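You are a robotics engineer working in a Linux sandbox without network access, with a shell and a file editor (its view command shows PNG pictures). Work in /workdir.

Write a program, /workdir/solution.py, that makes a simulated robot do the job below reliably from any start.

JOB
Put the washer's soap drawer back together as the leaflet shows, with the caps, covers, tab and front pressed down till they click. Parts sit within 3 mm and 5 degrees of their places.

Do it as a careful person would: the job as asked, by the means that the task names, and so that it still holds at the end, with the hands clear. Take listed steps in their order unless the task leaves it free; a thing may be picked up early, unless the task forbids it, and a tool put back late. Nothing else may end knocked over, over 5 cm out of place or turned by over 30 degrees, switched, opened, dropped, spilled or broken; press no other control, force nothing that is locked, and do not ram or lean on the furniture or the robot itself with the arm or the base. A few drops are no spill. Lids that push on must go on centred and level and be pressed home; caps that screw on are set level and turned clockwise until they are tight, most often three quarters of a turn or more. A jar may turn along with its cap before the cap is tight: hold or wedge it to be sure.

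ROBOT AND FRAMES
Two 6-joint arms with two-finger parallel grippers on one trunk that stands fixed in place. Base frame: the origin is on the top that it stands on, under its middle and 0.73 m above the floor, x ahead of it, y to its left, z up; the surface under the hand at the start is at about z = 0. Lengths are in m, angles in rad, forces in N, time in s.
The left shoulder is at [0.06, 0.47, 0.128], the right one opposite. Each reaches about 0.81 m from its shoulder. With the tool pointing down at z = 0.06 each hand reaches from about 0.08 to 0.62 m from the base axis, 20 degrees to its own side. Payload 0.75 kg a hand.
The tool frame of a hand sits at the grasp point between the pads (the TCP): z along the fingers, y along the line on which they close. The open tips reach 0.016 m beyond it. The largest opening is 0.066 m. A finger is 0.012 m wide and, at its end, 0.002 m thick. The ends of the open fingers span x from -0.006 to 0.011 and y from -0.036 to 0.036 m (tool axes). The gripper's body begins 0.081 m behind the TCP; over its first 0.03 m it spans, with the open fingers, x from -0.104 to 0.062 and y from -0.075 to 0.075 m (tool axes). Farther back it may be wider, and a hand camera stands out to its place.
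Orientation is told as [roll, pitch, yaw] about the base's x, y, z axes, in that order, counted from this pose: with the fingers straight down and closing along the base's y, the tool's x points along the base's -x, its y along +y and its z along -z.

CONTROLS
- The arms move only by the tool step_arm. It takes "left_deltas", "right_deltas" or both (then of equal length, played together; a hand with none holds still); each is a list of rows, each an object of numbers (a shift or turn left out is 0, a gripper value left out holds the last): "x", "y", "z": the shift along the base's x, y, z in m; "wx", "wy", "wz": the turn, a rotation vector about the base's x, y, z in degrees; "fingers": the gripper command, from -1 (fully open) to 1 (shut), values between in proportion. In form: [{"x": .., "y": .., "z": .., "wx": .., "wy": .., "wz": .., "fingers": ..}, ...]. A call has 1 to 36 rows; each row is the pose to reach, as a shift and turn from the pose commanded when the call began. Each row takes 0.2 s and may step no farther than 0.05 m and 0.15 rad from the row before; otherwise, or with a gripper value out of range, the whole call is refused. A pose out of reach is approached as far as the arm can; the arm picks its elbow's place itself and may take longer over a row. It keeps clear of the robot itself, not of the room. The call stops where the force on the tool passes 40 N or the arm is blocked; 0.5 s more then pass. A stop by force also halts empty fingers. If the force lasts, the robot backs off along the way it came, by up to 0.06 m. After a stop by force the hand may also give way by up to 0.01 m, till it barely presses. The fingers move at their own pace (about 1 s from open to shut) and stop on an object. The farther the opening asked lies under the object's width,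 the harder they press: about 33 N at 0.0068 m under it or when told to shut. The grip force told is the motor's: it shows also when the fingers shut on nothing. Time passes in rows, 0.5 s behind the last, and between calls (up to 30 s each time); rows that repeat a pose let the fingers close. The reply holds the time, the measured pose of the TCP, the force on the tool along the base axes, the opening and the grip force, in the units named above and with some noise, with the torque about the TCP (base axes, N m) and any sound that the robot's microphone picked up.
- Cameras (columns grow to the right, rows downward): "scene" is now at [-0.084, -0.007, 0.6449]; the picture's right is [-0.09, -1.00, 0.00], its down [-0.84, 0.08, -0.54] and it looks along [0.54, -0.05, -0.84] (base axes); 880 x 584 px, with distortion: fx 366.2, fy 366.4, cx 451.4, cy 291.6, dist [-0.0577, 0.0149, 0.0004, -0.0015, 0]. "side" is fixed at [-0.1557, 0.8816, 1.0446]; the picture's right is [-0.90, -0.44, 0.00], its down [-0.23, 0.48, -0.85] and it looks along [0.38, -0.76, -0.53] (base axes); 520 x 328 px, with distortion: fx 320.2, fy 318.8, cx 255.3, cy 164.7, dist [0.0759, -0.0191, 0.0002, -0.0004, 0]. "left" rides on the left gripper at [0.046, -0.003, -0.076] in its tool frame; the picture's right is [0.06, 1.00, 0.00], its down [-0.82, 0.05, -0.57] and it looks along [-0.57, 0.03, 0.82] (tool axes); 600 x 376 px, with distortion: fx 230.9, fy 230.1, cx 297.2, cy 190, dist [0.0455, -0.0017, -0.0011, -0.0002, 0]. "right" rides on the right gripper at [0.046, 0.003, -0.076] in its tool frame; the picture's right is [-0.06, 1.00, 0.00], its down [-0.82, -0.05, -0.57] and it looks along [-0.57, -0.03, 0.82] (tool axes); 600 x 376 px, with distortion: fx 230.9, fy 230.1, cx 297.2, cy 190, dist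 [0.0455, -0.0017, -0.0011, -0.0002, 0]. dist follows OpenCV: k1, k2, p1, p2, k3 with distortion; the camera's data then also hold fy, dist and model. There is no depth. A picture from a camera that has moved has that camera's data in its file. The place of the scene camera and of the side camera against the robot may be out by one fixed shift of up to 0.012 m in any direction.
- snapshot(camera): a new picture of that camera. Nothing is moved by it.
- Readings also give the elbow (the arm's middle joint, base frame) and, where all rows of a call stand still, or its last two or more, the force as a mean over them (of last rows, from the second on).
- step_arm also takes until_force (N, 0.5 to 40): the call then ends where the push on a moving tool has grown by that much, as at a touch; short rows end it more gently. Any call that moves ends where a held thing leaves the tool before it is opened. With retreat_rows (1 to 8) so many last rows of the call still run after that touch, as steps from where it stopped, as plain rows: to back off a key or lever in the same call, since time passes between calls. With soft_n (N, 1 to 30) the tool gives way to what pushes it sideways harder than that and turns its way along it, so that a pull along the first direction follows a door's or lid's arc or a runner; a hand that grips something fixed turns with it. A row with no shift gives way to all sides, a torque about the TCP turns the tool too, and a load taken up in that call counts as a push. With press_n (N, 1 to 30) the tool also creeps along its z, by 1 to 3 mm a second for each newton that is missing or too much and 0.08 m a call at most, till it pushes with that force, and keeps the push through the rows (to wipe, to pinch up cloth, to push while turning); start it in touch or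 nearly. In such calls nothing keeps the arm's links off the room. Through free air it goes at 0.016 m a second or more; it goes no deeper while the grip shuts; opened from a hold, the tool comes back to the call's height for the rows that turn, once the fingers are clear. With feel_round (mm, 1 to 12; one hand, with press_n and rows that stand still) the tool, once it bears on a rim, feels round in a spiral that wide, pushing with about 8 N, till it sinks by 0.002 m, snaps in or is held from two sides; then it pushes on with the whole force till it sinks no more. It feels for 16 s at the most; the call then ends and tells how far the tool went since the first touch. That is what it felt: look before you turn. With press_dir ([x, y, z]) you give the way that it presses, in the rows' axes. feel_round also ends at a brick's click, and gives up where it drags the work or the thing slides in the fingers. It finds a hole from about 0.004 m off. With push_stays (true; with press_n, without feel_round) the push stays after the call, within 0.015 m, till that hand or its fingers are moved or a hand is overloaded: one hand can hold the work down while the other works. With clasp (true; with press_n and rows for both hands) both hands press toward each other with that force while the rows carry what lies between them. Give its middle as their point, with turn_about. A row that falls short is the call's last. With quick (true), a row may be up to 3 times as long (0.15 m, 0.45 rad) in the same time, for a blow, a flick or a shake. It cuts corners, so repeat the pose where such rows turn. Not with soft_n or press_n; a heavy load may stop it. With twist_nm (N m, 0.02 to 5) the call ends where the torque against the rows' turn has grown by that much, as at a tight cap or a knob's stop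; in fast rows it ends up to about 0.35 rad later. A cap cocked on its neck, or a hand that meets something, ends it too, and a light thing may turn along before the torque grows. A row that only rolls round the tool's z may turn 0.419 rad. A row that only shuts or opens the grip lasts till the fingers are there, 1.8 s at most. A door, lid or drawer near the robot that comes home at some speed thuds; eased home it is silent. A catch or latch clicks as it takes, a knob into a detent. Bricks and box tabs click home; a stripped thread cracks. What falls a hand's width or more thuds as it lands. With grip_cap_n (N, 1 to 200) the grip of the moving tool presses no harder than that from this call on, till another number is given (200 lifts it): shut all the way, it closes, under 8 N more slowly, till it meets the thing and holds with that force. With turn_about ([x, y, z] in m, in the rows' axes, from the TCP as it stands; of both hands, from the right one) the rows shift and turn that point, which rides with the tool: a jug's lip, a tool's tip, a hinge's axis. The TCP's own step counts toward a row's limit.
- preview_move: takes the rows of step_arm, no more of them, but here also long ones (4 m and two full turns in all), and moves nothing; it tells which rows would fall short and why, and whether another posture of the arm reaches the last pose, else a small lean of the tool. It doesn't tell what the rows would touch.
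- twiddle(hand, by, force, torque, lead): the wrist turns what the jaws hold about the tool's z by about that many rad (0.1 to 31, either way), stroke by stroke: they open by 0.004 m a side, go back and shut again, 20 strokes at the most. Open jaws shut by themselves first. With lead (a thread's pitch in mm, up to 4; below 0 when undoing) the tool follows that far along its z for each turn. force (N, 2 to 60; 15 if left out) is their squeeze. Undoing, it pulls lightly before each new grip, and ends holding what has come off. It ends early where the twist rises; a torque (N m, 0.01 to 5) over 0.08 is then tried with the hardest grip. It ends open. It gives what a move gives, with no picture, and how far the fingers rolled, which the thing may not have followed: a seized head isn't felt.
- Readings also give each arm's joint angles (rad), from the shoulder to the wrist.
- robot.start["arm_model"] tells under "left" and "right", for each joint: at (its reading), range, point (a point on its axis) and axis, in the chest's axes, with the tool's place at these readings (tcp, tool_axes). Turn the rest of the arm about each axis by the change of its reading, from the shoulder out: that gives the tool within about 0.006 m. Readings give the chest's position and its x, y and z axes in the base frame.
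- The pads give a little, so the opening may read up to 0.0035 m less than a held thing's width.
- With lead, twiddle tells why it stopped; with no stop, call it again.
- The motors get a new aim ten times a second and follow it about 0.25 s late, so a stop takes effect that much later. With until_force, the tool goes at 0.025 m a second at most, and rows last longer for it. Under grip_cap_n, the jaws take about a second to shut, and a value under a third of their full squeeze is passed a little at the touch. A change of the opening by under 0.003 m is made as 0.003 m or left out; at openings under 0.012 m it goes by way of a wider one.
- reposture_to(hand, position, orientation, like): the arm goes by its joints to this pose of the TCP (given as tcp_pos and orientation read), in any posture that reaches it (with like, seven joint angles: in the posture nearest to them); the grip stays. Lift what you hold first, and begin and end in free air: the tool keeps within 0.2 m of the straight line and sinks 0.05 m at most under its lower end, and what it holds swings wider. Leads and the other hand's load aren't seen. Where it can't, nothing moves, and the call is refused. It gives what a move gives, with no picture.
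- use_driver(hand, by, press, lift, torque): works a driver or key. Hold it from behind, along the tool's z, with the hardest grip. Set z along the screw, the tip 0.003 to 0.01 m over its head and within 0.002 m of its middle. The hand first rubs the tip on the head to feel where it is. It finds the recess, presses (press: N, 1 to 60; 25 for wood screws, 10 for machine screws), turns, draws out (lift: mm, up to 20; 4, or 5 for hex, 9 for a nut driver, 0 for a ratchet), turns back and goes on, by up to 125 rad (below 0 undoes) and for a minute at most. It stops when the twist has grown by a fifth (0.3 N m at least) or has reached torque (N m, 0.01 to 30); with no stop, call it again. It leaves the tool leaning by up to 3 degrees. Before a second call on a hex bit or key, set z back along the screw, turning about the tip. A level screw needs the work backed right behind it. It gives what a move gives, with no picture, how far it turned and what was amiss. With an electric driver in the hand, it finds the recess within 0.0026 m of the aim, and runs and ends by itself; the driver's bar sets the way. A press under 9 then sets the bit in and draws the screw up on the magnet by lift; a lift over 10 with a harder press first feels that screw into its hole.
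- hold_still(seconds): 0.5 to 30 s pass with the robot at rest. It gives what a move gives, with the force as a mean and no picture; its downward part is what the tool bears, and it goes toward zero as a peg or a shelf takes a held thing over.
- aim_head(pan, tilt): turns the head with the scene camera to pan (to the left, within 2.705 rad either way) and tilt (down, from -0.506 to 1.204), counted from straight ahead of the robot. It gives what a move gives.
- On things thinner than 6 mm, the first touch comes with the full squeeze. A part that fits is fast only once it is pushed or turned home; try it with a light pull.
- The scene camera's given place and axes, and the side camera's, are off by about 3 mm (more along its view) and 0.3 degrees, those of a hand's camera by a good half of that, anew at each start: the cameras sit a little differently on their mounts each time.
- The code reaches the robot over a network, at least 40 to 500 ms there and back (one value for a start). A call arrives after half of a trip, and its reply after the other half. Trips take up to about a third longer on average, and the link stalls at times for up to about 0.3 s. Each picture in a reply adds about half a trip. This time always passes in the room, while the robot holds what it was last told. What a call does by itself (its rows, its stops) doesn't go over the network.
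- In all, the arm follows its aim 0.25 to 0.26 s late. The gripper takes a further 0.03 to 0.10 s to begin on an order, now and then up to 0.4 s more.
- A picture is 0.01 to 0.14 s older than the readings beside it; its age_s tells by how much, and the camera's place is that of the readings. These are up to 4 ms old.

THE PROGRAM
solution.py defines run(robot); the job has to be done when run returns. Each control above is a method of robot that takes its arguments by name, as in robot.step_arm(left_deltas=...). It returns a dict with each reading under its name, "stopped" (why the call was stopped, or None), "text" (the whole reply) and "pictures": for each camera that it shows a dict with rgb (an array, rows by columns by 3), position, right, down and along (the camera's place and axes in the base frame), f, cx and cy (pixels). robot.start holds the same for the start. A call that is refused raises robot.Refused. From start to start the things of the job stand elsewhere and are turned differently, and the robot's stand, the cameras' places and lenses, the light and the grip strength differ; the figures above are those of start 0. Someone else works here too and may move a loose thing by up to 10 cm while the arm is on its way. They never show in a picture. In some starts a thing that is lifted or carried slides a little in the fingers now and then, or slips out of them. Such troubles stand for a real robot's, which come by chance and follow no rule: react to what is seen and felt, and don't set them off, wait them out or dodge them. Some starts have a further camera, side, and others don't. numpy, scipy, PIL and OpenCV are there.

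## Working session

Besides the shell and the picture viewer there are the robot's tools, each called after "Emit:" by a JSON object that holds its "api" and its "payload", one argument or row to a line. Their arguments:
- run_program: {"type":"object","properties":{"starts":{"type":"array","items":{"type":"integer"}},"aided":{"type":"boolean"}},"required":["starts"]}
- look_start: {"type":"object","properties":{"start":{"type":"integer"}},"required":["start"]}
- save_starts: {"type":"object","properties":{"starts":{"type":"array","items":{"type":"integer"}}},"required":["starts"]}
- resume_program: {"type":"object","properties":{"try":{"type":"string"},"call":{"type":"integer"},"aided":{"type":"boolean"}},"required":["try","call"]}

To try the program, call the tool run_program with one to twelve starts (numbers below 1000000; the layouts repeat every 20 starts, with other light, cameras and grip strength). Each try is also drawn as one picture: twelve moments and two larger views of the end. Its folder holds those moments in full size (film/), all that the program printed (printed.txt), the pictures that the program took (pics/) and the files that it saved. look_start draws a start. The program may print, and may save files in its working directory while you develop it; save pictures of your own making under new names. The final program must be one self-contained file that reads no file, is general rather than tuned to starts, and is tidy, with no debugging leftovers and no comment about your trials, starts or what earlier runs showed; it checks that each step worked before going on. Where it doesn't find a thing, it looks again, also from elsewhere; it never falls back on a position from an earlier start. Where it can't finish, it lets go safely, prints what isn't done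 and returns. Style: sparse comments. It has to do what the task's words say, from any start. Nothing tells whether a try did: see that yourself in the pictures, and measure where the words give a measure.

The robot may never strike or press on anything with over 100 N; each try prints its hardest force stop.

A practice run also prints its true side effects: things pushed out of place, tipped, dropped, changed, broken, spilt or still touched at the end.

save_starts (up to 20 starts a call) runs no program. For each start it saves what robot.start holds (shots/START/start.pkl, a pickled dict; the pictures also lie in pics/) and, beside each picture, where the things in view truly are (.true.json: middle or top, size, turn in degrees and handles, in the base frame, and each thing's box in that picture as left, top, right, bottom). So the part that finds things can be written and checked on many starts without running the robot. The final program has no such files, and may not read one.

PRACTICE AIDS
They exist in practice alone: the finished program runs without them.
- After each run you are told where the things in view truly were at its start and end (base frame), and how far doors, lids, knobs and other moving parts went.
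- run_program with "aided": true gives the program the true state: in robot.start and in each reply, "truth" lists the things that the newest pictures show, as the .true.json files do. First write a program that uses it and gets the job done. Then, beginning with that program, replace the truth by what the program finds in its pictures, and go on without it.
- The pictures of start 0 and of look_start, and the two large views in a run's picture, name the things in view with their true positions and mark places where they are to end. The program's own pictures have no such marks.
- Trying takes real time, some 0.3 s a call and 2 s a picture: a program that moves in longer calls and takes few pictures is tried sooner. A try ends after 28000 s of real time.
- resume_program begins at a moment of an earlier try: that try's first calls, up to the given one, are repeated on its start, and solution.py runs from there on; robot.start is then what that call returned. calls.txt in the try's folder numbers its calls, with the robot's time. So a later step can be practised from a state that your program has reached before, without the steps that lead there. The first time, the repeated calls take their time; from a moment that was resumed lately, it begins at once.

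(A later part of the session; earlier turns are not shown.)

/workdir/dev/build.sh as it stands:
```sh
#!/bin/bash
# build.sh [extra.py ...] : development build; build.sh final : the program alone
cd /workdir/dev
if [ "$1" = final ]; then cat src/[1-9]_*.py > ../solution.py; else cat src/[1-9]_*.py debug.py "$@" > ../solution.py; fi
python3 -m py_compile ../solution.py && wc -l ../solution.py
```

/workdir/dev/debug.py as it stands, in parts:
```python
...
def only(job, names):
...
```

```bash
cd /workdir/dev/src; cat 6_*.py 7_*.py
```

```text
# ---------------------------------------------------------------- the filter

SWAY = variances(0.35, 0.1)
GOOD = 0.68  # the share of its edges that a thing must show


class Head:
    name = "scene"

    def __init__(self):
        self.errors, self.span, self.balance, self.given = np.zeros(6), None, None, None

    def camera(self):
        return self.given @ twist(self.errors)


class World:
    """A Kalman filter over the errors of the arms and cameras and the poses of all things."""

    def __init__(self, robot):
        self.robot, self.head = robot, Head()
        self.arms = [Arm(robot, "left", 1), Arm(robot, "right", -1)]
        self.tub, self.leaflet, self.steps = make_things()
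        self.parts = [part for step in self.steps for part in step]
        self.things = [self.tub, self.leaflet] + self.parts
        arm = block_diag(np.diag([0.025, 0.02, 0.02, 0.05, 0.05, 0.06]) ** 2, variances(1.5, 0.2), SWAY)
        blocks = [arm, arm, variances(7, 0.35)] + [np.eye(6)] * len(self.things)
        self.P, first = block_diag(*blocks), 0
        for item, block in zip(self.arms + [self.head] + self.things, blocks):
            item.span, first = slice(first, first + len(block)), first + len(block)

    def other(self, arm):
        return self.arms[arm is self.arms[0]]

    def known(self, *but):
        return [(t.shape, t.place()) for t in self.things if t.T is not None and t not in but]

    def rows(self, item, first=0):
        return np.eye(len(self.P))[item.span][first:first + 6]

    def tool_rows(self, arm):
        """How the tool's pose, in its own axes, depends on the state."""
        T, J, _ = arm.forward(arm.q + arm.errors[:6])
        return block_diag(T[:3, :3].T, T[:3, :3].T) @ J @ self.rows(arm) + self.rows(arm, 12)

    def camera_rows(self, eye):
        if eye is self.head:
            return self.rows(eye)
        return adjoint(inv(eye.mount)) @ self.tool_rows(eye) + self.rows(eye, 6)

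    def pose_rows(self, item):
        if item in self.arms:
            return self.tool_rows(item)
        return self.rows(item) + (adjoint(inv(item.T)) @ self.pose_rows(item.holder) if item.holder else 0)

    def loosen(self, thing, shift, angle):
        """Adds doubt to a thing's pose, in mm and degrees along and about the base's axes."""
        self.P[thing.span, thing.span] += self.doubt(thing, thing.place(), shift, angle)

    @staticmethod
    def doubt(thing, T, shift, angle):
        cov = spread(T, apply(T, thing.shape.centre), shift, angle)
        if thing.round:
            cov[5], cov[:, 5] = 0, 0
        return cov + variances(0.001, 0.001)

    def reset(self, thing, T, shift, angle):
        thing.T, thing.holder = T, None
        self.P[thing.span], self.P[:, thing.span] = 0, 0
        self.loosen(thing, shift, angle)

    def rename(self, thing, T):
        """Swaps a thing's pose for T, which looks alike."""
        F, change = np.eye(len(self.P)), inv(thing.place()) @ T
        F[thing.span, thing.span] = adjoint(inv(change))
        self.P, thing.T = F @ self.P @ F.T, thing.T @ change

    def rebase(self, thing, holder):
        """Hands a thing's pose over to a hand, to its host, or back to the base frame."""
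        T, rows = thing.place(), self.pose_rows(thing)
        if holder:
            T = inv(holder.place()) @ T
            rows = rows - adjoint(inv(T)) @ self.pose_rows(holder)
        F = np.eye(len(self.P))
        F[thing.span] = rows
        self.P, thing.T, thing.holder = F @ self.P @ F.T, T, holder
        for arm in self.arms:
            arm.held = next((t for t in self.parts if t.holder is arm), None)

    def forget(self, thing):
        if thing.T is not None:
            self.rebase(thing, None)
            thing.last_seen, thing.T = thing.middle(), None

    def snap(self, eye):
        picture = self.robot.snapshot(camera=eye.name)["pictures"][eye.name]
        if eye is self.head:
            eye.given = camera_pose(picture)
        else:
            eye.q = eye.inverse(camera_pose(picture) @ inv(eye.mount), eye.q)
        for arm in self.arms:
            keep, sway = np.exp(-norm(arm.q - arm.seen_at) / 0.6), slice(arm.span.stop - 6, arm.span.stop)
            arm.errors[12:] *= keep
            self.P[sway] *= keep
            self.P[:, sway] *= keep
            self.P[sway, sway] += (1 - keep ** 2) * SWAY
            arm.seen_at = arm.q
        view = View(picture, eye.camera(), 1.0 if eye.balance is None else eye.balance)
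        for arm in self.arms:
            for solid in hand_solids(arm.width)[:4 if arm is eye else None]:
                view.cover(apply(arm.tool(), solid))
        return view

    def balance(self, eye, view):
        """Takes a camera's colour cast from the tub's grey."""
        inside = np.random.default_rng(0).uniform((-0.1, -0.09, 0.058), (0.11, 0.09, 0.058), (600, 3))
        uv = view.pixels(apply(self.tub.T, inside))
        colours = view.image[view.index(uv[view.sees(uv)])]
        colours = colours[(colours.max(1) < 245) & (colours.min(1) > 50)]
        if len(colours) > 100:
            eye.balance = np.median(colours.mean(1, keepdims=True) / colours, axis=0)

    def expect(self, eye, thing):
        """How a thing's pose against the camera depends on the state, and its covariance."""
        C = inv(eye.camera()) @ thing.place()
        H = self.pose_rows(thing) - adjoint(inv(C)) @ self.camera_rows(eye)
        blur = 0.0008 * norm(apply(C, thing.shape.centre))
        noise = self.doubt(thing, thing.place(), blur / MM, 2 * blur / max(thing.shape.size) / DEG)
        return H, H @ self.P @ H.T + noise

    def track(self, eye, view, thing):
        """Fits a thing where it should be, or near there if it has shifted, and learns from that."""
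        view.T, T, others = eye.camera(), thing.place(), self.known(thing)
        H, S = self.expect(eye, thing)
        jump = self.doubt(thing, T, *((3, 7) if thing.holder else ((5, 5, 1), (1, 1, 4))))
        near, wide = (fit(view, thing.shape, T, cov, others) for cov in (S, S + jump))
        jumped = wide.support > 1.1 * near.support + 1
        found = wide if jumped else near
        tub = thing is self.tub
        if found.share < (0.55 if tub and not jumped else GOOD) or found.count < (120 if tub else 12):
            return False
        if jumped:
            S = S + jump
            self.P[thing.span, thing.span] += jump
        gain = np.linalg.solve(S, H @ self.P).T
        change = gain @ twist_of(inv(T) @ found.T)
        self.P -= gain @ (S - found.cov) @ gain.T
        self.P = (self.P + self.P.T) / 2
        for item in self.arms + [self.head]:
            item.errors += change[item.span]
        for arm in self.arms:
            joints = slice(arm.span.start, arm.span.start + 6)
            self.P[joints, joints] += np.eye(6) * (0.05 * norm(change[joints])) ** 2
        for item in self.things:
            if item.T is not None:
                item.T = item.T @ twist(change[item.span])
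        view.T = eye.camera()
        if tub and eye.balance is None:
            self.balance(eye, view)
        return True

    def look(self, eye, things):
        """Takes a picture and gives those of the things that it shows."""
        view = self.snap(eye)
        return [thing for thing in things if thing.T is not None and self.track(eye, view, thing)]

    def find(self, eye, view, thing, within=None):
        """Searches a view for a thing, however it lies; within a distance of its last place, or all over the table."""
        view.T = eye.camera()
        rivals = [t for t in self.things if t is not thing and t.T is not None and t.holder is not thing]
        near = thing.last_seen if thing.T is None else thing.middle()

        def allowed(P):
            ok = (P[:, 0] > 0.06) & (P[:, 0] < 0.72) & (abs(P[:, 1]) < 0.55)
            if within:
                ok &= norm((P - near)[:, :2]) < within
            for rival in rivals:
                if not thing.shape.hue or thing.shape.hue == rival.shape.hue or rival is self.leaflet:
                    Q = apply(inv(rival.place()), P) - rival.shape.centre
                    if rival is self.leaflet:
                        Q[:, 0] = np.minimum(Q[:, 0], 0)
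                    ok &= (abs(Q) - rival.shape.size / 2).max(1) > 0.004
            return ok

        best, others = Fit(None), self.known(thing)
        for rests in (thing.rests[:1], thing.rests[1:]):
            for T in search(view, thing.shape, rests, allowed):
                lying = not thing.round and T[2, 2] < 0.99
                found = fit(view, thing.shape, T, self.doubt(thing, T, 4, (6, 6, 5) if lying else (2, 2, 5)), others)
                found.score = found.support * found.share ** 3
                if found.score > best.score and allowed(apply(found.T, [thing.shape.centre]))[0]:
                    best = found
            if best.share > 0.85 and not thing.round:
                break
        if best.share < GOOD:
            return False
        if thing is self.tub:
            foot = view.on_plane(view.pixels(apply(best.T, 0.05 * Z)), 0.05)[0] * (1, 1, 0)
            self.reset(thing, pose(foot, turn(yaw_of(best.T) * Z)), (20, 20, 0.3), (0.05, 0.05, 3))
        else:
            self.reset(thing, best.T, (8, 8, 4), (3, 3, 5))
        thing.top_known = False
        self.track(eye, view, thing)
        return True

    def clearance(self, P, *but):
        """The least distance of points from the things that stand about."""
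        least = np.inf
        for thing in self.things:
            if thing.T is not None and thing.holder not in self.arms and thing not in but:
                Q = apply(inv(thing.place()), P)
                Q = Q[(abs(Q - thing.shape.centre) - thing.shape.size / 2).max(1) < 0.03]
                least = min(least, thing.shape.distance(Q).min()) if len(Q) else least
        return least

    def arm_gap(self, arm, T, other_T=None):
        other = self.other(arm)
        (a, ra), (b, rb) = arm.spheres(T), other.spheres(other.tool() if other_T is None else other_T)
        return (norm(a[:, None] - b) - ra[:, None] - rb).min()


# ---------------------------------------------------------------- plans

GAP = 0.006  # between a finger and the thing that it is about to grip


def backed(T, distance):
    return T @ pose(-distance * Z)


def lowest(thing, T):
    return apply(T, thing.shape.points)[:, 2].min()


def lean(T):
    return angle_between(T[:3, 2], -Z)


class Move:
    """An arm takes a thing at pose start, holds it at pose hold in its tool frame, and brings it to goal."""

    def __init__(self, arm, hold, width, start, goal, cost):
        self.arm, self.hold, self.width, self.start, self.goal, self.cost = arm, hold, width, start, goal, cost
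        self.seats = False


class Planner:
    def __init__(self, world):
        self.world = world

    def strain(self, arm, T):
        yaw, ahead = arm.heading(T)
        return (lean(T) / (20 * DEG)) ** 2 + 0.4 * ((yaw - ahead) / (90 * DEG)) ** 2 + 0.4 * (arm.stretch(T) > 0.57)

    def fits(self, arm, T, width, floor, rise, *but):
        """Whether the hand has room at T and on its way there, and can rise from there."""
        if lean(T) > 62 * DEG or max(arm.stretch(T), arm.stretch(shifted(T, rise * Z))) > 0.584:
            return False
        for back in (0, 0.015, 0.03):
            hand = apply(backed(T, back), np.vstack(hand_solids(width)))
            if hand[:, 2].min() < floor + 0.002 or self.world.clearance(hand, *but) < 0.0015:
                return False
        return arm.can_reach(T) and arm.can_reach(shifted(T, rise * Z))

    def best_spin(self, arm, thing, T, hold, width, rise):
        """The easiest of the poses like T at which the hand can hold the thing, with its cost."""
        floor, tool = lowest(thing, T), inv(hold)
        options = [(self.strain(arm, S @ tool), k, S) for k, S in enumerate(thing.spun(T))
                   if (S @ tool)[2, 2] < -0.46 and arm.stretch(S @ tool) < 0.584]
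        for cost, _, S in sorted(options):
            if self.fits(arm, S @ tool, width + 2 * GAP, floor, rise, thing):
                return cost, S
        return np.inf, None

    def holds(self, thing):
        for (point, axis, width, cost), side, tilt in itertools.product(thing.grips, (1, -1), range(-120, 121, 8)):
            if side < 0 and thing.round:
                continue
            y = side * axis
            z = turn(tilt * DEG * y) @ -Z
            R = np.c_[np.cross(y, z), y, z]
            tool = pose(point - R @ PAD, R)
            if thing.shape.distance(apply(tool, np.vstack(hand_solids(width + 0.004)))).min() > 0.001:
                yield inv(tool), width, cost

    def best_move(self, thing, start, goal, rise, most=np.inf):
        """The easiest way for one hand to bring a thing from start to goal."""
        options, best = [], None
        for hold, width, cost in self.holds(thing):
            least = [min(lean(S @ inv(hold)) for S in thing.spun(T)[::max(1, thing.spins // 8)]) for T in (start, goal)]
            if max(least) < 66 * DEG:
                options.append((cost + (0.5 * least[0] ** 2 + least[1] ** 2) / (20 * DEG) ** 2, len(options), hold, width, cost))
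        for (bound, _, hold, width, cost), arm in itertools.product(sorted(options), self.world.arms):
            if bound > most:
                break
            there, end = self.best_spin(arm, thing, goal, hold, width, rise)
            here, begin = self.best_spin(arm, thing, start, hold, width, 0.04) if cost + there < most else (np.inf, None)
            if cost + 0.5 * here + there < most:
                most = cost + 0.5 * here + there
                best = Move(arm, hold, width, begin, end, most)
        return best

    def to_seat(self, thing, start, most=np.inf):
        seat = thing.goal()
        move = self.best_move(thing, start, seat, max(thing.travel + 0.01, 0.068 - seat[2, 3]), most)
        if move:
            move.seats = True
        return move

    def spare_places(self, thing, R):
        """Free places for a thing turned by R on the table before the tub, which both hands reach."""
        tub = self.world.tub.T
        for x, y in ((-0.205, 0.05), (-0.205, -0.02), (-0.205, 0.12), (-0.215, -0.09), (-0.215, 0.19)):
            T = pose(apply(tub, (x, y, 0)) - R @ thing.shape.centre, R)
            T = shifted(T, -lowest(thing, T) * Z)
            if self.world.clearance(apply(T, thing.shape.points[::3]), thing) > 0.02:
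                yield T

    def by_table(self, thing, start, most=np.inf):
        """A move that stands a thing up on the table, from where it can be seated for less than most."""
        ahead = yaw_of(self.world.tub.T)
        for yaw in (0,) if thing.round else (0, 90, -90, 45, -45, 180, 135, -135):
            for place in itertools.islice(self.spare_places(thing, turn((ahead + yaw * DEG) * Z)), 2):
                move = self.to_seat(thing, place, most) and self.best_move(thing, start, place, 0.03)
                if move:
                    return move

    def turned_round(self, thing, start):
        """A move that leaves a thing lying as it does, at a place and heading from where it can go on."""
        for yaw in (90, -90, 45, -45, 135, -135, 180, 0):
            for place in itertools.islice(self.spare_places(thing, turn(yaw * DEG * Z) @ start[:3, :3]), 1):
                onward = self.by_table(thing, place) if thing.stands else self.to_seat(thing, place)
                move = onward and self.best_move(thing, start, place, 0.03)
                if move:
                    return move

    def plan(self, thing):
        """The next move toward a thing's seat: straight there, by way of the table, or first turned round on it."""
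        start = thing.place()
        move = self.to_seat(thing, start)
        if thing.stands and not (move and move.cost < 2.5):
            move = self.by_table(thing, start, move.cost - 1.5 if move else np.inf) or move
        move = move or self.turned_round(thing, start)
        if not move:
            raise Trouble(f"no hand can take the {thing.name} as it lies")
        return move

    def put_down(self, thing):
        """A pose on the table to which a hand can bring the thing as it holds it now."""
        arm = thing.holder
        for rest, yaw in itertools.product(thing.rests[not thing.stands:], range(0, 360, 30)):
            for place in self.spare_places(thing, turn(yaw * DEG * Z) @ rest):
                goal = self.best_spin(arm, thing, place, thing.T, arm.width, 0.03)[1]
                if goal is not None:
                    return goal
        return next(self.spare_places(thing, thing.place()[:3, :3]), thing.place())

    def viewpoint(self, arm, point, distances, cost, other_poses=()):
        """A tool pose from which the hand's camera looks at a point; cost rates yaw, tilt and distance."""
        hand, lens = np.vstack(hand_solids(OPEN)), arm.mount[:3, 3]
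        options = itertools.product(np.arange(-180, 180, 15) * DEG, np.arange(0, 50, 12) * DEG, distances)
        for yaw, tilt, distance in sorted(options, key=lambda option: cost(*option)):
            T = pointing((0, 0, 0), yaw, tilt)
            T = shifted(T, point - apply(T, lens + distance * turn(-19 * DEG * Y) @ Z))
            if arm.stretch(T) < 0.575 and apply(T, hand)[:, 2].min() > 0.06 and self.world.clearance(apply(T, hand)) > 0.025:
                if all(self.world.arm_gap(arm, T, other) > 0.022 for other in other_poses) and arm.can_reach(T):
                    return T

    def over(self, arm, point, distance=0.17, yaw=0.0, tilt=0.0):
        return self.viewpoint(arm, point, distance + np.array([0, 0.03, 0.06, 0.1]),
                              lambda y, t, d: 1 - np.cos(y - yaw) + 3 * (t - tilt) ** 2 + 6 * d)

    def beside(self, arm, point, worker_poses):
        """A view across that of the working hand."""
        other = self.world.other(arm).heading(worker_poses[0])[0]
        return self.viewpoint(arm, point, (0.15, 0.175, 0.2, 0.23, 0.27),
                              lambda y, t, d: 2 * np.cos(y - other) ** 2 + 4 * (t - 0.6) ** 2 + 12 * d, worker_poses)

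    def fingertip(self, point, *but):
        """The arm and tool pose that put shut fingers on a point from above."""
        options = []
        for arm, yaw, tilt in itertools.product(self.world.arms, range(-180, 180, 15), (0, 8, 16, 24)):
            T = pointing((0, 0, 0), yaw * DEG, tilt * DEG)
            T = shifted(T, point - apply(T, TIP))
            options.append((self.strain(arm, T) + tilt / 8, len(options), arm, T))
        for _, _, arm, T in sorted(options):
            if self.fits(arm, shifted(T, 0.003 * Z), 0, 0, 0.025, *but):
                return arm, T
        raise Trouble("no hand has room to press")

    def route(self, arm, B, width):
        """Poses that lead to B, rising as far as is needed to clear all things."""
        A, load = arm.tool(), np.vstack(hand_solids(width))
        if arm.held:
            load = np.vstack([load, apply(arm.held.T, arm.held.shape.points[::5])])

        def room(T):
            P = apply(T, load)
            return min(self.world.clearance(P), P[:, 2].min() - 0.018)

        low, high = sorted((A[2, 3], B[2, 3]))
        least = 0.125 if not arm.held and norm(A[:2, 3] - B[:2, 3]) > 0.06 else 0
        for top in np.r_[max(low, least), np.arange(max(high, least), 0.36, 0.015)]:
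            up, over = (shifted(T, max(top - T[2, 3], 0) * Z) for T in (A, B))
            n = int(norm(A[:3, 3] - B[:3, 3]) / 0.012 + abs(arm.heading(A)[0] - arm.heading(B)[0]) / 0.12) + 3
            if all(room(T) > 0.012 for T in arm.between(up, over, np.linspace(0, 1, n))):
                legs = [(P, Q) for P, Q in ((A, up), (up, over), (over, B)) if abs(P - Q).max() > 1e-6]
                return [T for P, Q in legs for T in arm.line(P, Q, 0.025 if Q is B and P[2, 3] > B[2, 3] else 0.04)]
        raise Trouble(f"the {arm.name} hand finds no way")
```

```bash
cd /workdir/dev; cat src/8_*.py debug.py t11.py
```

```text
# ---------------------------------------------------------------- the job

class Job:
    def __init__(self, robot):
        self.robot, self.world = robot, World(robot)
        self.planner, self.arms, self.tub = Planner(self.world), self.world.arms, self.world.tub

    def travel(self, arm, T, width=None):
        world, other = self.world, self.world.other(arm)
        poses = self.planner.route(arm, T, arm.width if width is None else max(width, arm.width)) or [T]
        if T is not arm.rest and min(world.arm_gap(arm, step) for step in poses[::-2]) < 0.015:
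            self.park(other)
        arm.follow(poses, width)

    def park(self, *arms):
        for arm in arms:
            if norm(arm.tool()[:3, 3] - arm.rest[:3, 3]) > 0.03:
                self.travel(arm, arm.rest)

    def sight(self, eye, view, thing):
        return self.world.track(eye, view, thing) or self.world.find(eye, view, thing, 0.15)

    def locate(self, thing):
        """Looks all over the table for a thing: from the head, then with the hands' cameras."""
        world, head = self.world, self.world.head
        self.park(*self.arms)
        if thing is not self.tub:
            world.forget(thing)
        for pan, tilt in ((-0.1, 0.95), (0.35, 1.05), (-0.55, 1.05)):
            self.robot.aim_head(pan=pan, tilt=tilt)
            view = world.snap(head)
            if thing is not self.tub:
                self.sight(head, view, self.tub)
            if world.find(head, view, thing):
                return
        spots = [thing.last_seen * (1, 1, 0)] * 2 + [np.array([x, y, 0]) for x in (0.42, 0.22) for y in (-0.35, -0.1, 0.15)]
        for k, spot in enumerate(spots):
            free = [arm for arm in self.arms if not arm.held]
            arm = min(free, key=lambda a: norm(spot - a.shoulder))
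            T = self.planner.over(arm, spot, 0.22, -arm.side * (k == 1) * 90 * DEG)
            if T is not None:
                self.travel(arm, T, OPEN)
                if world.find(arm, world.snap(arm), thing):
                    return
        raise Trouble(f"the {thing.name} is not in sight")

    def survey(self):
        """Finds all things from the head, then learns each arm's errors from views of the tub."""
        world, head = self.world, self.world.head
        for arm in self.arms:
            arm.move(arm.rest, OPEN)
        self.locate(self.tub)
        view = world.snap(head)
        for thing in sorted(world.things[1:], key=lambda t: (t is not world.leaflet, not t.shape.hue)):
            world.find(head, view, thing)
        for arm in self.arms:
            for yaw, tilt in ((50, 12), (0, 12), (85, 36)):
                T = self.planner.over(arm, apply(self.tub.T, (-0.03, 0, 0.05)), 0.2, -arm.side * yaw * DEG, tilt * DEG)
                self.travel(arm, T)
                if not world.look(arm, [self.tub]):
                    self.locate(self.tub)
            self.park(arm)
        world.look(head, world.things)

    def approach(self, thing):
        """Plans a move and brings its hand before the thing, until the hand's camera bears the plan out."""
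        world = self.world
        for _ in range(5):
            if thing.T is None:
                self.locate(thing)
            move = self.planner.plan(thing)
            arm = move.arm
            world.rename(thing, move.start)
            self.travel(arm, arm.between(*[backed(move.start @ inv(move.hold), 0.055)] * 2, [1])[0], OPEN)
            if not self.sight(arm, world.snap(arm), thing):
                world.forget(thing)
                continue
            shift, angle = thing.misfit(thing.place(), move.start)
            if shift < 0.012 and angle < 10 * DEG:
                world.rename(thing, min(thing.spun(thing.place()), key=lambda T: norm(turn_of(inv(T) @ move.start))))
                return move
        raise Trouble(f"the {thing.name} could not be made out")

    def pick(self, thing, move):
        world, arm = self.world, move.arm
        before = backed(thing.place() @ inv(move.hold), 0.024)
        arm.move(before, move.width + 2 * GAP, 0.02)
        arm.settle(before, 0.0015)
        if not world.look(arm, [thing]):
            raise Trouble(f"the {thing.name} is gone")
        grasp = thing.place() @ inv(move.hold)
        if norm(backed(grasp, 0.024)[:3, 3] - arm.tool()[:3, 3]) > 0.003:
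            arm.settle(backed(grasp, 0.024), 0.0015)
        arm.slide(apply(grasp, PAD) - apply(arm.tool(), PAD))
        arm.check_free()
        arm.settle(grasp, 0.0014)
        arm.set_fingers(0)
        if not -0.0045 < arm.width - move.width < 0.003:
            raise Trouble(f"the hand missed the {thing.name}")
        world.rebase(thing, arm)
        world.loosen(thing, 0.7, 1.5)
        arm.slide(0.04 * Z)

    def check_hold(self, thing, move):
        if move.arm.width < move.width - 0.006:
            raise Trouble(f"the {thing.name} has slipped out")
        return self.world.look(move.arm, [thing])

    def let_go(self, thing):
        arm = thing.holder
        self.world.rebase(thing, None)
        self.world.loosen(thing, 1, 2)
        arm.set_fingers(min(arm.width + 2 * GAP, OPEN))
        arm.slide(-0.045 * arm.tool()[:3, 2], 0.012)

    def set_down(self, thing, move):
        arm = move.arm
        self.travel(arm, shifted(move.goal @ inv(thing.T), 0.03 * Z))
        self.check_hold(thing, move)
        arm.move(shifted(move.goal @ inv(thing.T), 0.01 * Z), step=0.015)
        arm.push(-Z, lowest(thing, thing.place()) + 0.006, 5)
        self.let_go(thing)
        T = pose(thing.T[:3, 3], righting(thing.T[:3, :3] @ move.goal[2, :3], Z) @ thing.T[:3, :3])
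        self.world.reset(thing, shifted(T, -lowest(thing, T) * Z), (2, 2, 0.3), (0.3, 0.3, 3))

    def line_up(self, thing, move):
        """Looks at a held part and the tub with both hands' cameras."""
        world, arm = self.world, move.arm
        world.loosen(self.tub, (0.2, 0.2, 0), (0, 0, 0.1))
        things = list(dict.fromkeys([self.tub, thing.host, thing]))
        seen = [t for eye in (world.other(arm), arm) for t in world.look(eye, things)]
        if self.tub not in seen:
            arm.slide(0.03 * Z)
            self.locate(self.tub)
            raise Trouble("the tub had been moved")
        if thing not in seen:
            raise Trouble(f"the {thing.name} can't be seen in the hand")

    def insert(self, thing, move):
        """Lines a held part up over its seat, lowers it and presses it home."""
        world, arm, watcher = self.world, move.arm, self.world.other(move.arm)
        spin = pose(R=(inv(thing.goal()) @ move.goal)[:3, :3])
        spin = min(thing.spun(np.eye(4)), key=lambda S: norm(turn_of(inv(S) @ spin)))

        def tool_at(height):
            return thing.goal() @ pose(height * Z) @ spin @ inv(thing.T)

        def height():
            return (inv(thing.goal()) @ thing.place())[2, 3]

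        near = thing.travel + 0.007
        high = max(near + 0.005, 0.07 - thing.goal()[2, 3])
        self.travel(arm, tool_at(high))
        aside = self.planner.beside(watcher, apply(thing.goal(), (near + 0.01) * Z), (arm.tool(), tool_at(0)))
        if aside is not None:
            self.travel(watcher, aside, OPEN)
        self.line_up(thing, move)
        for _ in range(3):
            arm.settle(tool_at(near), 0.0012, thing.T[:3, 3], -Z)
            before = tool_at(near)
            self.line_up(thing, move)
            if norm(apply(before, thing.T[:3, 3]) - apply(tool_at(near), thing.T[:3, 3])) < 0.0015:
                break
        arm.settle(tool_at(thing.travel + 0.003), 0.0005, thing.T[:3, 3], -Z)
        clicks = arm.clicks
        arm.push(-Z, height() + 0.004, 7)
        if height() > 0.004 and arm.clicks == clicks:
            raise Trouble(f"the {thing.name} did not go in")
        if len(thing.presses) and arm.clicks == clicks:
            arm.push(-Z, 0.006, 32)
        thing.home = arm.clicks > clicks or not len(thing.presses)
        self.let_go(thing)
        world.rebase(thing, thing.host)

    def press(self, thing):
        """Presses a part down with shut fingers until it clicks."""
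        for point in thing.presses:
            arm, T = self.planner.fingertip(apply(thing.place(), point), thing)
            self.travel(arm, shifted(T, 0.02 * Z), 0)
            arm.settle(shifted(T, 0.005 * Z), 0.001, TIP, -Z)
            clicks = arm.clicks
            arm.push(-Z, 0.012, 34)
            arm.slide(0.035 * Z, 0.012)
            thing.home |= arm.clicks > clicks

    def confirm(self, thing):
        """Checks that a part sits in its place, and presses it if it has not clicked yet."""
        world = self.world
        if not thing.home:
            self.press(thing)
        seen = [t for arm in self.arms if norm(arm.tool()[:2, 3] - thing.middle()[:2]) < 0.25
                for t in world.look(arm, [self.tub, thing])]
        shift, angle = thing.misfit(thing.place(), thing.goal())
        if not (thing.home and len(thing.presses)) and (thing not in seen or shift > 0.003 or angle > 5 * DEG):
            world.rebase(thing, None)
            raise Trouble(f"the {thing.name} does not sit right")

    def back_off(self, thing, move):
        """Frees the hands after a mishap."""
        for arm in self.arms:
            if arm.held and arm.width < move.width - 0.006:
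                self.world.forget(thing)
            if arm.tool()[2, 3] < 0.16 and (arm.held or arm.stopped or move and arm is move.arm):
                if not arm.held and arm.width < OPEN - 0.005:
                    arm.set_fingers(arm.width + 2 * GAP)
                arm.slide(0.04 * (Z if arm.held else -arm.tool()[:3, 2]))

    def fit_part(self, thing):
        move, mishaps = None, 0
        while True:
            try:
                if thing.holder is thing.host:
                    return self.confirm(thing)
                if not thing.holder:
                    move = self.approach(thing)
                    self.pick(thing, move)
                self.check_hold(thing, move)
                (self.insert if move.seats else self.set_down)(thing, move)
            except Trouble:
                mishaps += 1
                if mishaps > 5:
                    raise
                self.back_off(thing, move)

    def run(self):
        self.survey()
        for thing in self.world.parts:
            self.fit_part(thing)
        self.park(*self.arms)


def run(robot):
    Job(robot).run()

# ======================================================== development only
import pickle, time, traceback, sys
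np.set_printoptions(precision=1, suppress=True, linewidth=220)
LOG = dict(calls=[], views=[])
CFG = {}
class Recorder:
    def __init__(s, robot): s.robot, s.start, s.Refused, s.truth, s.t = robot, robot.start, robot.Refused, {}, 0; s.note(robot.start)
    def note(s, r):
        s.t = r.get('t', s.t)
        if r.get('truth') and r.get('pictures'): s.truth = r['truth']
    def __getattr__(s, name):
        def call(**kw):
            r = getattr(s.robot, name)(**kw); s.note(r)
            LOG['calls'].append((name, kw, {k: ({c: {a: b for a, b in p.items() if a != 'rgb'} for c, p in v.items()} if k == 'pictures' else v) for k, v in r.items()}))
            extra = [l for l in r['text'].split('\n') if name != 'snapshot' and not l.startswith(('left_', 'right_', 'chest', 'head', 't:', 'stops so', 'truth')) and 'joints allow' not in l]
            if extra: say('  ROBOT', extra)
            return r
        return call
DBG = []
def say(*a):
    DBG.append(' '.join(map(str, (f'[{len(LOG["calls"])} {REC.t:.0f}s]', *a))))
    if CFG.get('replay'): print(DBG[-1])
    else: open('debug.txt', 'a').write(DBG[-1] + '\n')
KEY = {'tub': 'tub', 'leaflet': 'leaflet', 'liquid': 'cup', 'release': 'tab', 'front': 'panel', 'long': 'long', 'short': 'short', 'softener': 'softener', 'bleach': 'bleach', 'right': 'gate', 'left': 'gate'}
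def truth_err(w, thing):
    tub = [t for t in REC.truth if 'tub' in t['name']]
    c = [t for t in REC.truth if KEY[thing.name.split()[0]] in t['name']]
    if not c: return ''
    e = min((thing.middle() - t['centre'] for t in c), key=norm)
    return f'err {e * 1000}'
def rel(thing):
    if thing.host is None or thing.host.T is None or thing.T is None: return ''
    D = inv(thing.goal()) @ thing.place(); D = min(thing.spun(D), key=lambda T: norm(turn_of(T)))
    return f'seat {D[:3,3]*1000} {turn_of(D)/DEG}' if norm(D[:2, 3]) < 0.02 else f'at {thing.middle()*1000} up {thing.place()[2,2]:.2f} yaw {yaw_of(thing.place())/DEG:.0f}'
def wrap(cls, name, after=None, before=None):
    f = getattr(cls, name)
    def g(*a, **k):
        if before: before(*a, **k)
        r = f(*a, **k)
        if after: after(r, *a, **k)
        return r
    setattr(cls, name, g)
_fit = fit; FITS = []
def fit(*a, **k):
    r = _fit(*a, **k); FITS.append(r); return r
def after_track(r, w, eye, view, thing):
    a, b = FITS[-2:]
    sd = np.sqrt(np.diag(w.P)[thing.span])
    say(' ', 'track', eye.name, thing.name, 'ok' if r else 'FAIL', f'{a.count}/{a.share:.2f}/{a.support:.0f} {b.count}/{b.share:.2f}/{b.support:.0f}', 'JUMP' if b.support > 1.1 * a.support + 1 else '', rel(thing) if thing.host else thing.middle() * 1000, truth_err(w, thing))
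    LOG['views'].append(dict(call=SNAP[0], cam=eye.name, T=view.T.copy(), thing=thing.name, ok=r, places={t.name: t.place() for t in w.things if t.T is not None}, hands=[(a.name, a.tool(), a.width) for a in w.arms], balance=eye.balance))
SNAP = [0]
def after_snap(r, w, eye): SNAP[0] = len(LOG['calls'])
wrap(World, 'track', after_track); wrap(World, 'snap', after_snap)
wrap(World, 'find', lambda r, w, eye, view, thing, within=None: r or say('  find FAILED', eye.name, thing.name))
def after_plan(m, p, thing):
    a, b = m.start @ inv(m.hold), m.goal @ inv(m.hold)
    say('PLAN', thing.name, m.arm.name, 'seat' if m.seats else 'table', f'cost {m.cost:.1f} pick yaw {m.arm.heading(a)[0]/DEG:.0f} lean {lean(a)/DEG:.0f}; goal yaw {m.arm.heading(b)[0]/DEG:.0f} lean {lean(b)/DEG:.0f} cpu {time.process_time():.0f}')
wrap(Planner, 'plan', after_plan)
def state(arm): return f'F {arm.force} w {arm.width*1000:.1f} ' + (rel(arm.held) if arm.held else f'tcp {arm.tool()[:3,3]*1000}')
def after_follow(r, arm, poses, width=None):
    T = arm.tool(); e = T[:3, 3] - poses[-1][:3, 3]
    say('    move', arm.name, len(poses), 'miss', e * 1000, f'{norm(turn_of(inv(T) @ poses[-1]))/DEG:.1f}deg', state(arm))
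wrap(Arm, 'follow', after_follow)
N0 = [0]
def mark(*a, **k): N0[0] = len(LOG['calls'])
wrap(Arm, 'settle', lambda r, arm, T, tol, point=PAD, way=None: say('    settle', arm.name, len(LOG['calls']) - N0[0], 'miss', (apply(arm.tool(), point) - apply(T, point)) * 1000, f'{norm(turn_of(inv(arm.tool()) @ T))/DEG:.1f}deg', state(arm)), mark)
wrap(Arm, 'slide', lambda r, arm, d, step=0: say('    slide', arm.name, d * 1000, state(arm)))
wrap(Arm, 'set_fingers', lambda r, arm, w: say('    fingers', arm.name, f'{w*1000:.0f} -> {arm.width*1000:.1f}'))
for n in ('pick', 'set_down', 'insert', 'press', 'locate', 'confirm'):
    if hasattr(Job, n): wrap(Job, n, before=lambda j, thing, *a, n=n, **k: say(n.upper(), thing.name))
wrap(Trouble, '__init__', lambda r, s, *a: say('TROUBLE', *a))
def main(job): job.run()
def only(job, names):
    job.survey()
    for thing in job.world.parts:
        if any(n in thing.name for n in names):
            try: job.fit_part(thing)
            except Trouble:
                say('GAVE UP', thing.name); print('GAVE UP', thing.name)
                if thing.holder in job.arms: return
    job.park(*job.arms)
def run(robot):
    global REC, JOB
    REC = Recorder(robot); LOG['start'] = robot.start
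    try:
        JOB = Job(REC); main(JOB)
    except Exception: say(traceback.format_exc()); print(traceback.format_exc()[-300:])
    finally:
        say('END cpu', time.process_time())
        if not CFG.get('replay'): pickle.dump(LOG, open('log.pkl', 'wb'))
# offline: find everything in the start picture, then plan
import sys,pickle,glob,time
exec(''.join(open(f).read() for f in sorted(glob.glob('/workdir/dev/src/[1-9]_*.py'))+['/workdir/dev/debug.py']))
import json
class Fake:
    Refused=Exception
    def __init__(s,n):
        s.start=pickle.load(open(f'/workdir/shots/{n}/start.pkl','rb'))
        s.tr=[x for x in json.load(open(f'/workdir/shots/{n}/pics/000_scene.true.json')).values() if isinstance(x,list)][0]
    def snapshot(s,camera): return dict(pictures={camera:s.start['pictures'][camera]},truth=s.tr,text='')
CFG["replay"]=1
for n in map(int,sys.argv[1].split(',')):
    print('START',n); REC=Recorder(Fake(n)); job=Job(REC); w=job.world; h=w.head
    w.find(h,w.snap(h),w.tub); view=w.snap(h)
    for thing in sorted(w.things[1:], key=lambda t: (t is not w.leaflet, not t.shape.hue)): w.find(h,view,thing)
    if len(sys.argv)>2:
      for a in w.arms: a.q=a.joints_for(a.rest,a.q)
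      for t in w.parts:
        for k in range(3):
            try: m=job.planner.plan(t)
            except Trouble: break
            t.T=m.goal
            if m.seats:
                hov=shifted(m.goal,(t.travel+.01)*Z)@inv(m.hold); o=w.other(m.arm); V=job.planner.beside(o,apply(m.goal,(0,0,t.travel+.018)),(hov,m.goal@inv(m.hold)))
                print('   watcher',None if V is None else (V[:3,3]*1000,round(o.heading(V)[0]/DEG),round(lean(V)/DEG)),[(a.name,round(a.heading(T)[0]/DEG),round(lean(T)/DEG)) for a,T in(job.planner.fingertip(apply(t.place(),p),t) for p in t.presses)])
                break
    print('cpu',time.process_time())
```

```bash
cd /workdir/dev; cat > all.py <<'EOF'
def main(job): only(job, ['cap','cover','gate','cup','tab','panel'])
EOF
./build.sh all.py
```

```text
1487 ../solution.py
```

Emit:
{"api": "run_program", "payload": {
  "starts": [1,3,7],
  "aided": true
}}

```text
start 1: the program ran to its end; ended at 1287 s after 600 calls; force stops 0; side effects: soap front is still touched; picture: runs/012_start1/film.png
truly, at the start (base frame, m): soap drawer tub middle [0.375, -0.065, 0.029], turned -90.0 degrees; flow gate middle [0.395, -0.368, 0.044], turned -81.0 degrees; flow gate middle [0.348, -0.375, 0.044], turned -81.0 degrees; liquid soap cup middle [0.31, -0.265, 0.045], turned -81.0 degrees; long siphon cap middle [0.292, 0.245, 0.029], turned -90.0 degrees; bleach cover middle [0.405, 0.233, 0.021], turned -90.0 degrees; long siphon cap middle [0.292, 0.185, 0.029], turned -90.0 degrees; softener cover middle [0.405, 0.137, 0.021], turned -90.0 degrees; short siphon cap middle [0.292, 0.125, 0.026], turned -90.0 degrees; release tab middle [0.291, -0.384, 0.024], turned -81.0 degrees; drawer front panel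 middle [0.447, -0.305, 0.049], turned -81.0 degrees; small drying mat middle [0.37, 0.185, 0.004], turned -90.0 degrees; ribbed drying mat middle [0.364, -0.317, 0.012], turned -81.0 degrees; soap drawer leaflet middle [0.618, -0.099, 0.133], turned -93.0 degrees
truly, at the end (base frame, m): soap drawer tub middle [0.352, 0.148, 0.029], turned -122.0 degrees; flow gate middle [0.389, 0.054, 0.04], turned -122.0 degrees; flow gate middle [0.432, 0.169, 0.04], turned -122.0 degrees; liquid soap cup middle [0.338, 0.226, 0.041], turned -122.0 degrees; long siphon cap middle [0.321, 0.096, 0.027], turned 170.0 degrees; bleach cover middle [0.307, 0.175, 0.064], turned -121.0 degrees; long siphon cap middle [0.327, 0.163, 0.027], turned 169.0 degrees; softener cover middle [0.289, 0.116, 0.064], turned -122.0 degrees; short siphon cap middle [0.328, 0.232, 0.029], turned -126.0 degrees; release tab middle [0.297, -0.487, 0.024], turned -62.0 degrees; drawer front panel middle [0.202, 0.022, 0.074], turned -125.0 degrees; small drying mat middle [0.437, 0.321, 0.004], turned -121.0 degrees; soap drawer leaflet middle [0.618, -0.099, 0.133], turned -93.0 degrees
GAVE UP release tab
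GAVE UP short cap
 call
    r = getattr(s.robot, name)(**kw); s.note(r)
           ~~~~~~~~~~~~^^
Refused: -1.5410868 is not a number from -1.5 to 1.5

start 3: the program ran to its end; ended at 1251 s after 591 calls; force stops 0; side effects: none; picture: runs/012_start3/film.png
truly, at the start (base frame, m): soap drawer tub middle [0.375, -0.065, 0.029], turned -90.0 degrees; flow gate middle [0.394, -0.38, 0.044], turned -91.0 degrees; flow gate middle [0.347, -0.379, 0.044], turned -91.0 degrees; liquid soap cup middle [0.327, -0.264, 0.045], turned -91.0 degrees; long siphon cap middle [0.287, 0.238, 0.029], turned -88.0 degrees; bleach cover middle [0.4, 0.231, 0.021], turned -88.0 degrees; long siphon cap middle [0.289, 0.178, 0.029], turned -88.0 degrees; softener cover middle [0.404, 0.135, 0.021], turned -88.0 degrees; short siphon cap middle [0.292, 0.118, 0.026], turned -88.0 degrees; release tab middle [0.289, -0.379, 0.024], turned -91.0 degrees; drawer front panel middle [0.456, -0.325, 0.049], turned -91.0 degrees; small drying mat middle [0.367, 0.181, 0.004], turned -88.0 degrees; ribbed drying mat middle [0.371, -0.325, 0.012], turned -91.0 degrees; soap drawer leaflet middle [0.629, -0.081, 0.133], turned -93.0 degrees
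truly, at the end (base frame, m): soap drawer tub middle [0.323, 0.075, 0.029], turned -104.0 degrees; flow gate middle [0.388, -0.003, 0.04], turned -104.0 degrees; flow gate middle [0.394, 0.12, 0.04], turned 76.0 degrees; liquid soap cup middle [0.287, 0.146, 0.041], turned -104.0 degrees; long siphon cap middle [0.295, 0.082, 0.027], turned -129.0 degrees; bleach cover middle [0.273, 0.088, 0.064], turned -104.0 degrees; long siphon cap middle [0.31, 0.016, 0.027], turned -153.0 degrees; softener cover middle [0.273, 0.025, 0.064], turned -104.0 degrees; short siphon cap middle [0.292, 0.219, 0.026], turned -104.0 degrees; release tab middle [0.389, 0.059, 0.055], turned -104.0 degrees; drawer front panel middle [0.299, -0.142, 0.046], turned -111.0 degrees; ribbed drying mat middle [0.356, -0.329, 0.012], turned -92.0 degrees; small drying mat middle [0.382, 0.258, 0.004], turned -104.0 degrees; soap drawer leaflet middle [0.629, -0.081, 0.133], turned -93.0 degrees
GAVE UP liquid cup
GAVE UP short cap
GAVE UP front panel

start 7: the program ran to its end; ended at 1132 s after 558 calls; force stops 0; side effects: soap front is still touched; picture: runs/012_start7/film.png
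truly, at the start (base frame, m): soap drawer tub middle [0.375, -0.065, 0.029], turned -90.0 degrees; flow gate middle [0.393, -0.38, 0.044], turned -90.0 degrees; flow gate middle [0.346, -0.38, 0.044], turned -90.0 degrees; liquid soap cup middle [0.325, -0.265, 0.045], turned -90.0 degrees; long siphon cap middle [0.292, 0.245, 0.029], turned -90.0 degrees; bleach cover middle [0.405, 0.233, 0.021], turned -90.0 degrees; long siphon cap middle [0.292, 0.185, 0.029], turned -90.0 degrees; softener cover middle [0.405, 0.137, 0.021], turned -90.0 degrees; short siphon cap middle [0.292, 0.125, 0.026], turned -90.0 degrees; release tab middle [0.288, -0.38, 0.024], turned -90.0 degrees; drawer front panel middle [0.454, -0.325, 0.049], turned -90.0 degrees; small drying mat middle [0.37, 0.185, 0.004], turned -90.0 degrees; ribbed drying mat middle [0.37, -0.325, 0.012], turned -90.0 degrees; soap drawer leaflet middle [0.618, -0.081, 0.133], turned -91.0 degrees
truly, at the end (base frame, m): soap drawer tub middle [0.323, 0.101, 0.029], turned -108.0 degrees; flow gate middle [0.381, 0.018, 0.04], turned -108.0 degrees; flow gate middle [0.397, 0.14, 0.04], turned -108.0 degrees; liquid soap cup middle [0.291, 0.175, 0.041], turned -108.0 degrees; long siphon cap middle [0.305, 0.044, 0.027], turned -176.0 degrees; bleach cover middle [0.274, 0.117, 0.064], turned -108.0 degrees; long siphon cap middle [0.296, 0.11, 0.027], turned -175.0 degrees; softener cover middle [0.269, 0.056, 0.064], turned -108.0 degrees; short siphon cap middle [0.28, 0.179, 0.028], turned -102.0 degrees; drawer front panel middle [0.181, 0.019, 0.095], turned -108.0 degrees; small drying mat middle [0.392, 0.281, 0.004], turned -108.0 degrees; ribbed drying mat middle [0.356, -0.329,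 0.012], turned -92.0 degrees; soap drawer leaflet middle [0.618, -0.081, 0.133], turned -91.0 degrees
GAVE UP release tab
 call
    r = getattr(s.robot, name)(**kw); s.note(r)
           ~~~~~~~~~~~~^^
Refused: -1.5322769 is not a number from -1.5 to 1.5
```

View /workdir/runs/012_start3/film.png

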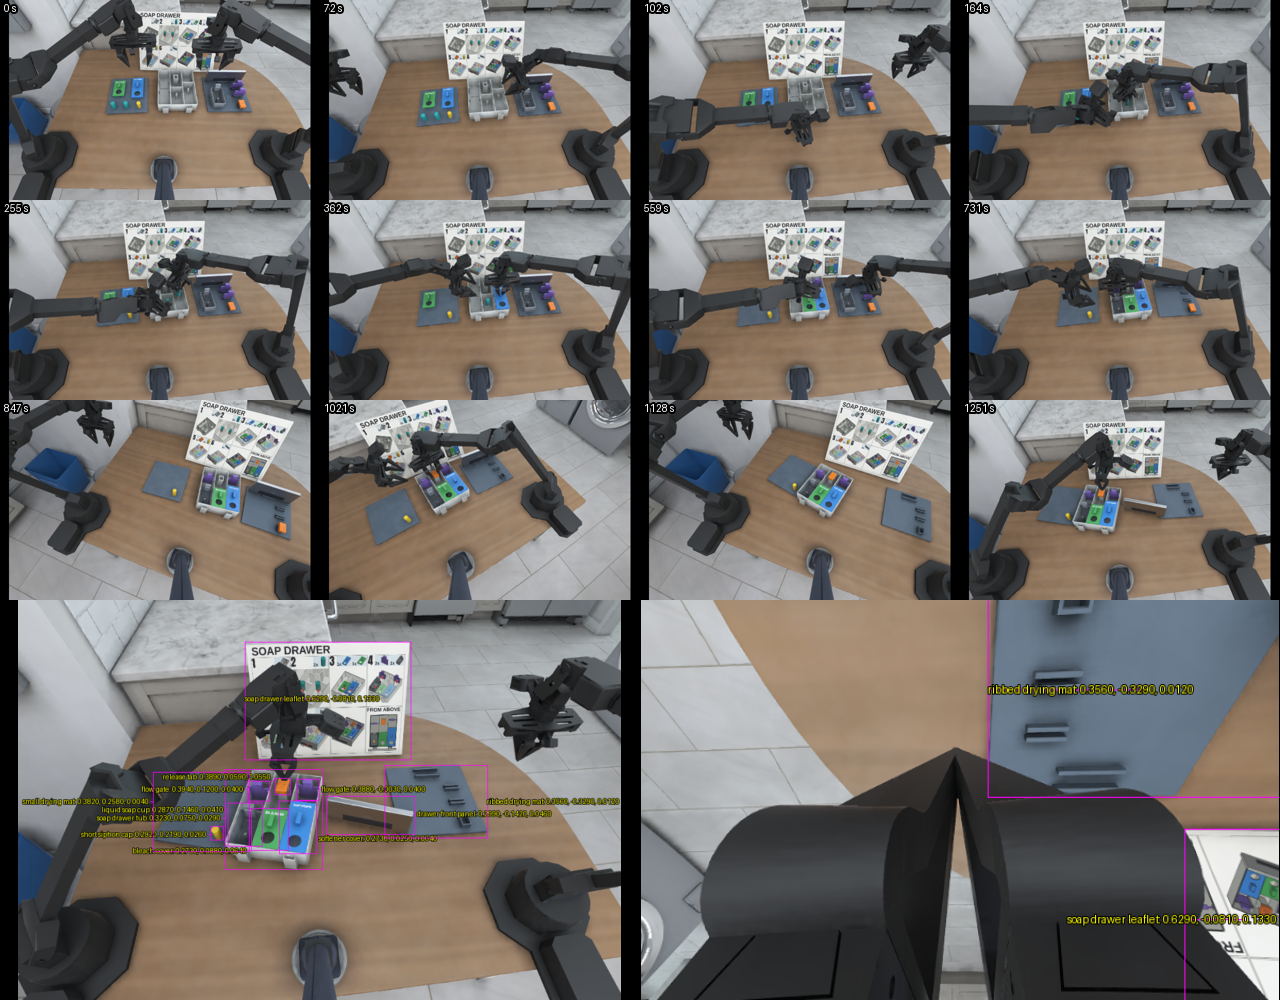

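```bash
cd /workdir/runs/012_start3; wc -l debug.txt; grep -E "PLAN|TROUBLE|GAVE|LOCATE|ROBOT|END|FAILED" debug.txt | cut -c1-200
```

```text
727 debug.txt
[2 7s] LOCATE tub
[20 78s] PLAN long cap (bleach) left table cost 0.0 pick yaw -45 lean 1; goal yaw -75 lean 0 cpu 33
[36 103s] PLAN long cap (bleach) right seat cost 0.0 pick yaw 75 lean 0; goal yaw 45 lean 0 cpu 33
[72 170s]   ROBOT ['heard: snap']
[73 172s]   ROBOT ['heard: pop']
[74 173s]   ROBOT ['heard: snap']
[77 175s] PLAN long cap (softener) left table cost 0.0 pick yaw -53 lean 1; goal yaw -74 lean 0 cpu 35
[96 211s] PLAN long cap (softener) right seat cost 0.0 pick yaw 76 lean 0; goal yaw 46 lean 0 cpu 36
[126 267s]   ROBOT ['heard: snap']
[131 271s] PLAN softener cover left table cost 0.3 pick yaw 2 lean 2; goal yaw 1 lean 0 cpu 38
[152 313s] PLAN softener cover right seat cost 0.2 pick yaw 2 lean 0; goal yaw 1 lean 0 cpu 38
[183 374s]   ROBOT ['heard: snap']
[188 378s] PLAN bleach cover left table cost 0.3 pick yaw 3 lean 3; goal yaw 1 lean 0 cpu 40
[205 413s] PLAN bleach cover right seat cost 0.3 pick yaw 1 lean 0; goal yaw 1 lean 0 cpu 41
[236 473s]   ROBOT ['heard: snap']
[241 478s] PLAN right gate right seat cost 0.3 pick yaw 90 lean 4; goal yaw 91 lean 0 cpu 43
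[280 547s] PLAN left gate right seat cost 2.0 pick yaw 89 lean 18; goal yaw -89 lean 16 cpu 44
[322 625s] PLAN liquid cup right seat cost 0.4 pick yaw -0 lean 8; goal yaw 2 lean 8 cpu 46
[358 691s] TROUBLE the liquid cup does not sit right
[360 695s] PLAN liquid cup right seat cost 0.5 pick yaw 1 lean 9; goal yaw 2 lean 8 cpu 48
[390 738s] TROUBLE the liquid cup did not go in
[426 793s] TROUBLE the liquid cup does not sit right
[428 798s] PLAN liquid cup right seat cost 0.2 pick yaw 5 lean 1; goal yaw 4 lean 0 cpu 50
[435 807s]   ROBOT ['stopped in row 7 (right hand): the held thing left the tool; the commanded pose is now the measured one']
[435 807s] TROUBLE the liquid cup has slipped out
[437 811s] LOCATE liquid cup
[441 821s]   find FAILED scene liquid cup
[443 846s]   find FAILED scene liquid cup
[445 871s] TROUBLE no hand can take the liquid cup as it lies
[445 871s] TROUBLE no hand can take the liquid cup as it lies
[445 871s] GAVE UP liquid cup
[445 871s] PLAN release tab right seat cost 0.1 pick yaw -3 lean 4; goal yaw 4 lean 0 cpu 148
[447 904s] PLAN release tab right seat cost 0.1 pick yaw -2 lean 4; goal yaw 4 lean 0 cpu 148
[476 957s] TROUBLE the release tab did not go in
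[496 988s] TROUBLE the release tab did not go in
[522 1028s]   ROBOT ['heard: snap']
[527 1032s] TROUBLE no hand can take the short cap as it lies
[527 1032s] TROUBLE no hand can take the short cap as it lies
[527 1032s] TROUBLE no hand can take the short cap as it lies
[527 1032s] TROUBLE no hand can take the short cap as it lies
[527 1032s] TROUBLE no hand can take the short cap as it lies
[527 1032s] TROUBLE no hand can take the short cap as it lies
[527 1032s] GAVE UP short cap
[527 1032s] PLAN front panel right seat cost 0.2 pick yaw 89 lean 2; goal yaw 94 lean 0 cpu 156
[532 1048s] TROUBLE the front panel is gone
[534 1052s] PLAN front panel right seat cost 0.2 pick yaw 88 lean 0; goal yaw 94 lean 0 cpu 156
[548 1083s]   ROBOT ["left hand out of reach, approached as far as the arm can: row 23 (row 23: the arm would meet the robot's body; short by 0.012 m and 0.052 rad)"]
[551 1089s] TROUBLE the right hand was stopped on its way
[557 1109s]   ROBOT ["left hand out of reach, approached as far as the arm can: row 22 (row 22: the arm would meet the robot's body; short by 0.008 m and 0.0 rad)"]
[560 1112s] LOCATE tub
[564 1119s]   find FAILED scene tub
[566 1128s]   find FAILED scene tub
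[568 1137s]   find FAILED scene tub
[570 1148s]   find FAILED left tub
[572 1160s]   find FAILED left tub
[573 1167s]   ROBOT ['left hand out of reach, approached as far as the arm can: row 1 (row 1: the arm is stretched; short by 0.015 m and 0.017 rad)']
[574 1167s]   find FAILED left tub
[575 1174s]   ROBOT ['left hand out of reach, approached as far as the arm can: row 1 (row 1: the arm is stretched; short by 0.011 m and 0.122 rad)']
[576 1174s]   find FAILED left tub
[577 1182s]   ROBOT ['left hand out of reach, approached as far as the arm can: row 1 (row 1: the arm is stretched; short by 0.011 m and 0.122 rad)']
[578 1182s]   find FAILED left tub
[579 1189s]   ROBOT ['left hand out of reach, approached as far as the arm can: row 1 (row 1: the arm is stretched; short by 0.04 m and 0.105 rad)']
[580 1189s]   find FAILED left tub
[581 1197s]   ROBOT ['left hand out of reach, approached as far as the arm can: row 1 (row 1: the arm is stretched; short by 0.022 m and 0.122 rad)']
[582 1197s]   find FAILED left tub
[582 1197s] TROUBLE the tub is not in sight
[584 1205s]   ROBOT ['left hand out of reach, approached as far as the arm can: row 1 (row 1: the arm is stretched; short by 0.02 m and 0.14 rad)']
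[586 1213s]   ROBOT ['stopped in row 9 (right hand): the held thing left the tool; the commanded pose is now the measured one']
[586 1213s] TROUBLE the right hand was stopped on its way
[586 1213s] LOCATE front panel
[587 1214s]   ROBOT ['left hand out of reach, approached as far as the arm can: row 1 (row 1: the arm is stretched; short by 0.035 m and 0.122 rad)']
[590 1219s]   find FAILED scene tub
[590 1219s] TROUBLE no hand can take the front panel as it lies
[590 1219s] TROUBLE no hand can take the front panel as it lies
[590 1219s] GAVE UP front panel
[591 1251s]   ROBOT ['left hand out of reach, approached as far as the arm can: row 1 (row 1: the arm is stretched; short by 0.035 m and 0.122 rad)']
[591 1251s] END cpu 319.202018322
```

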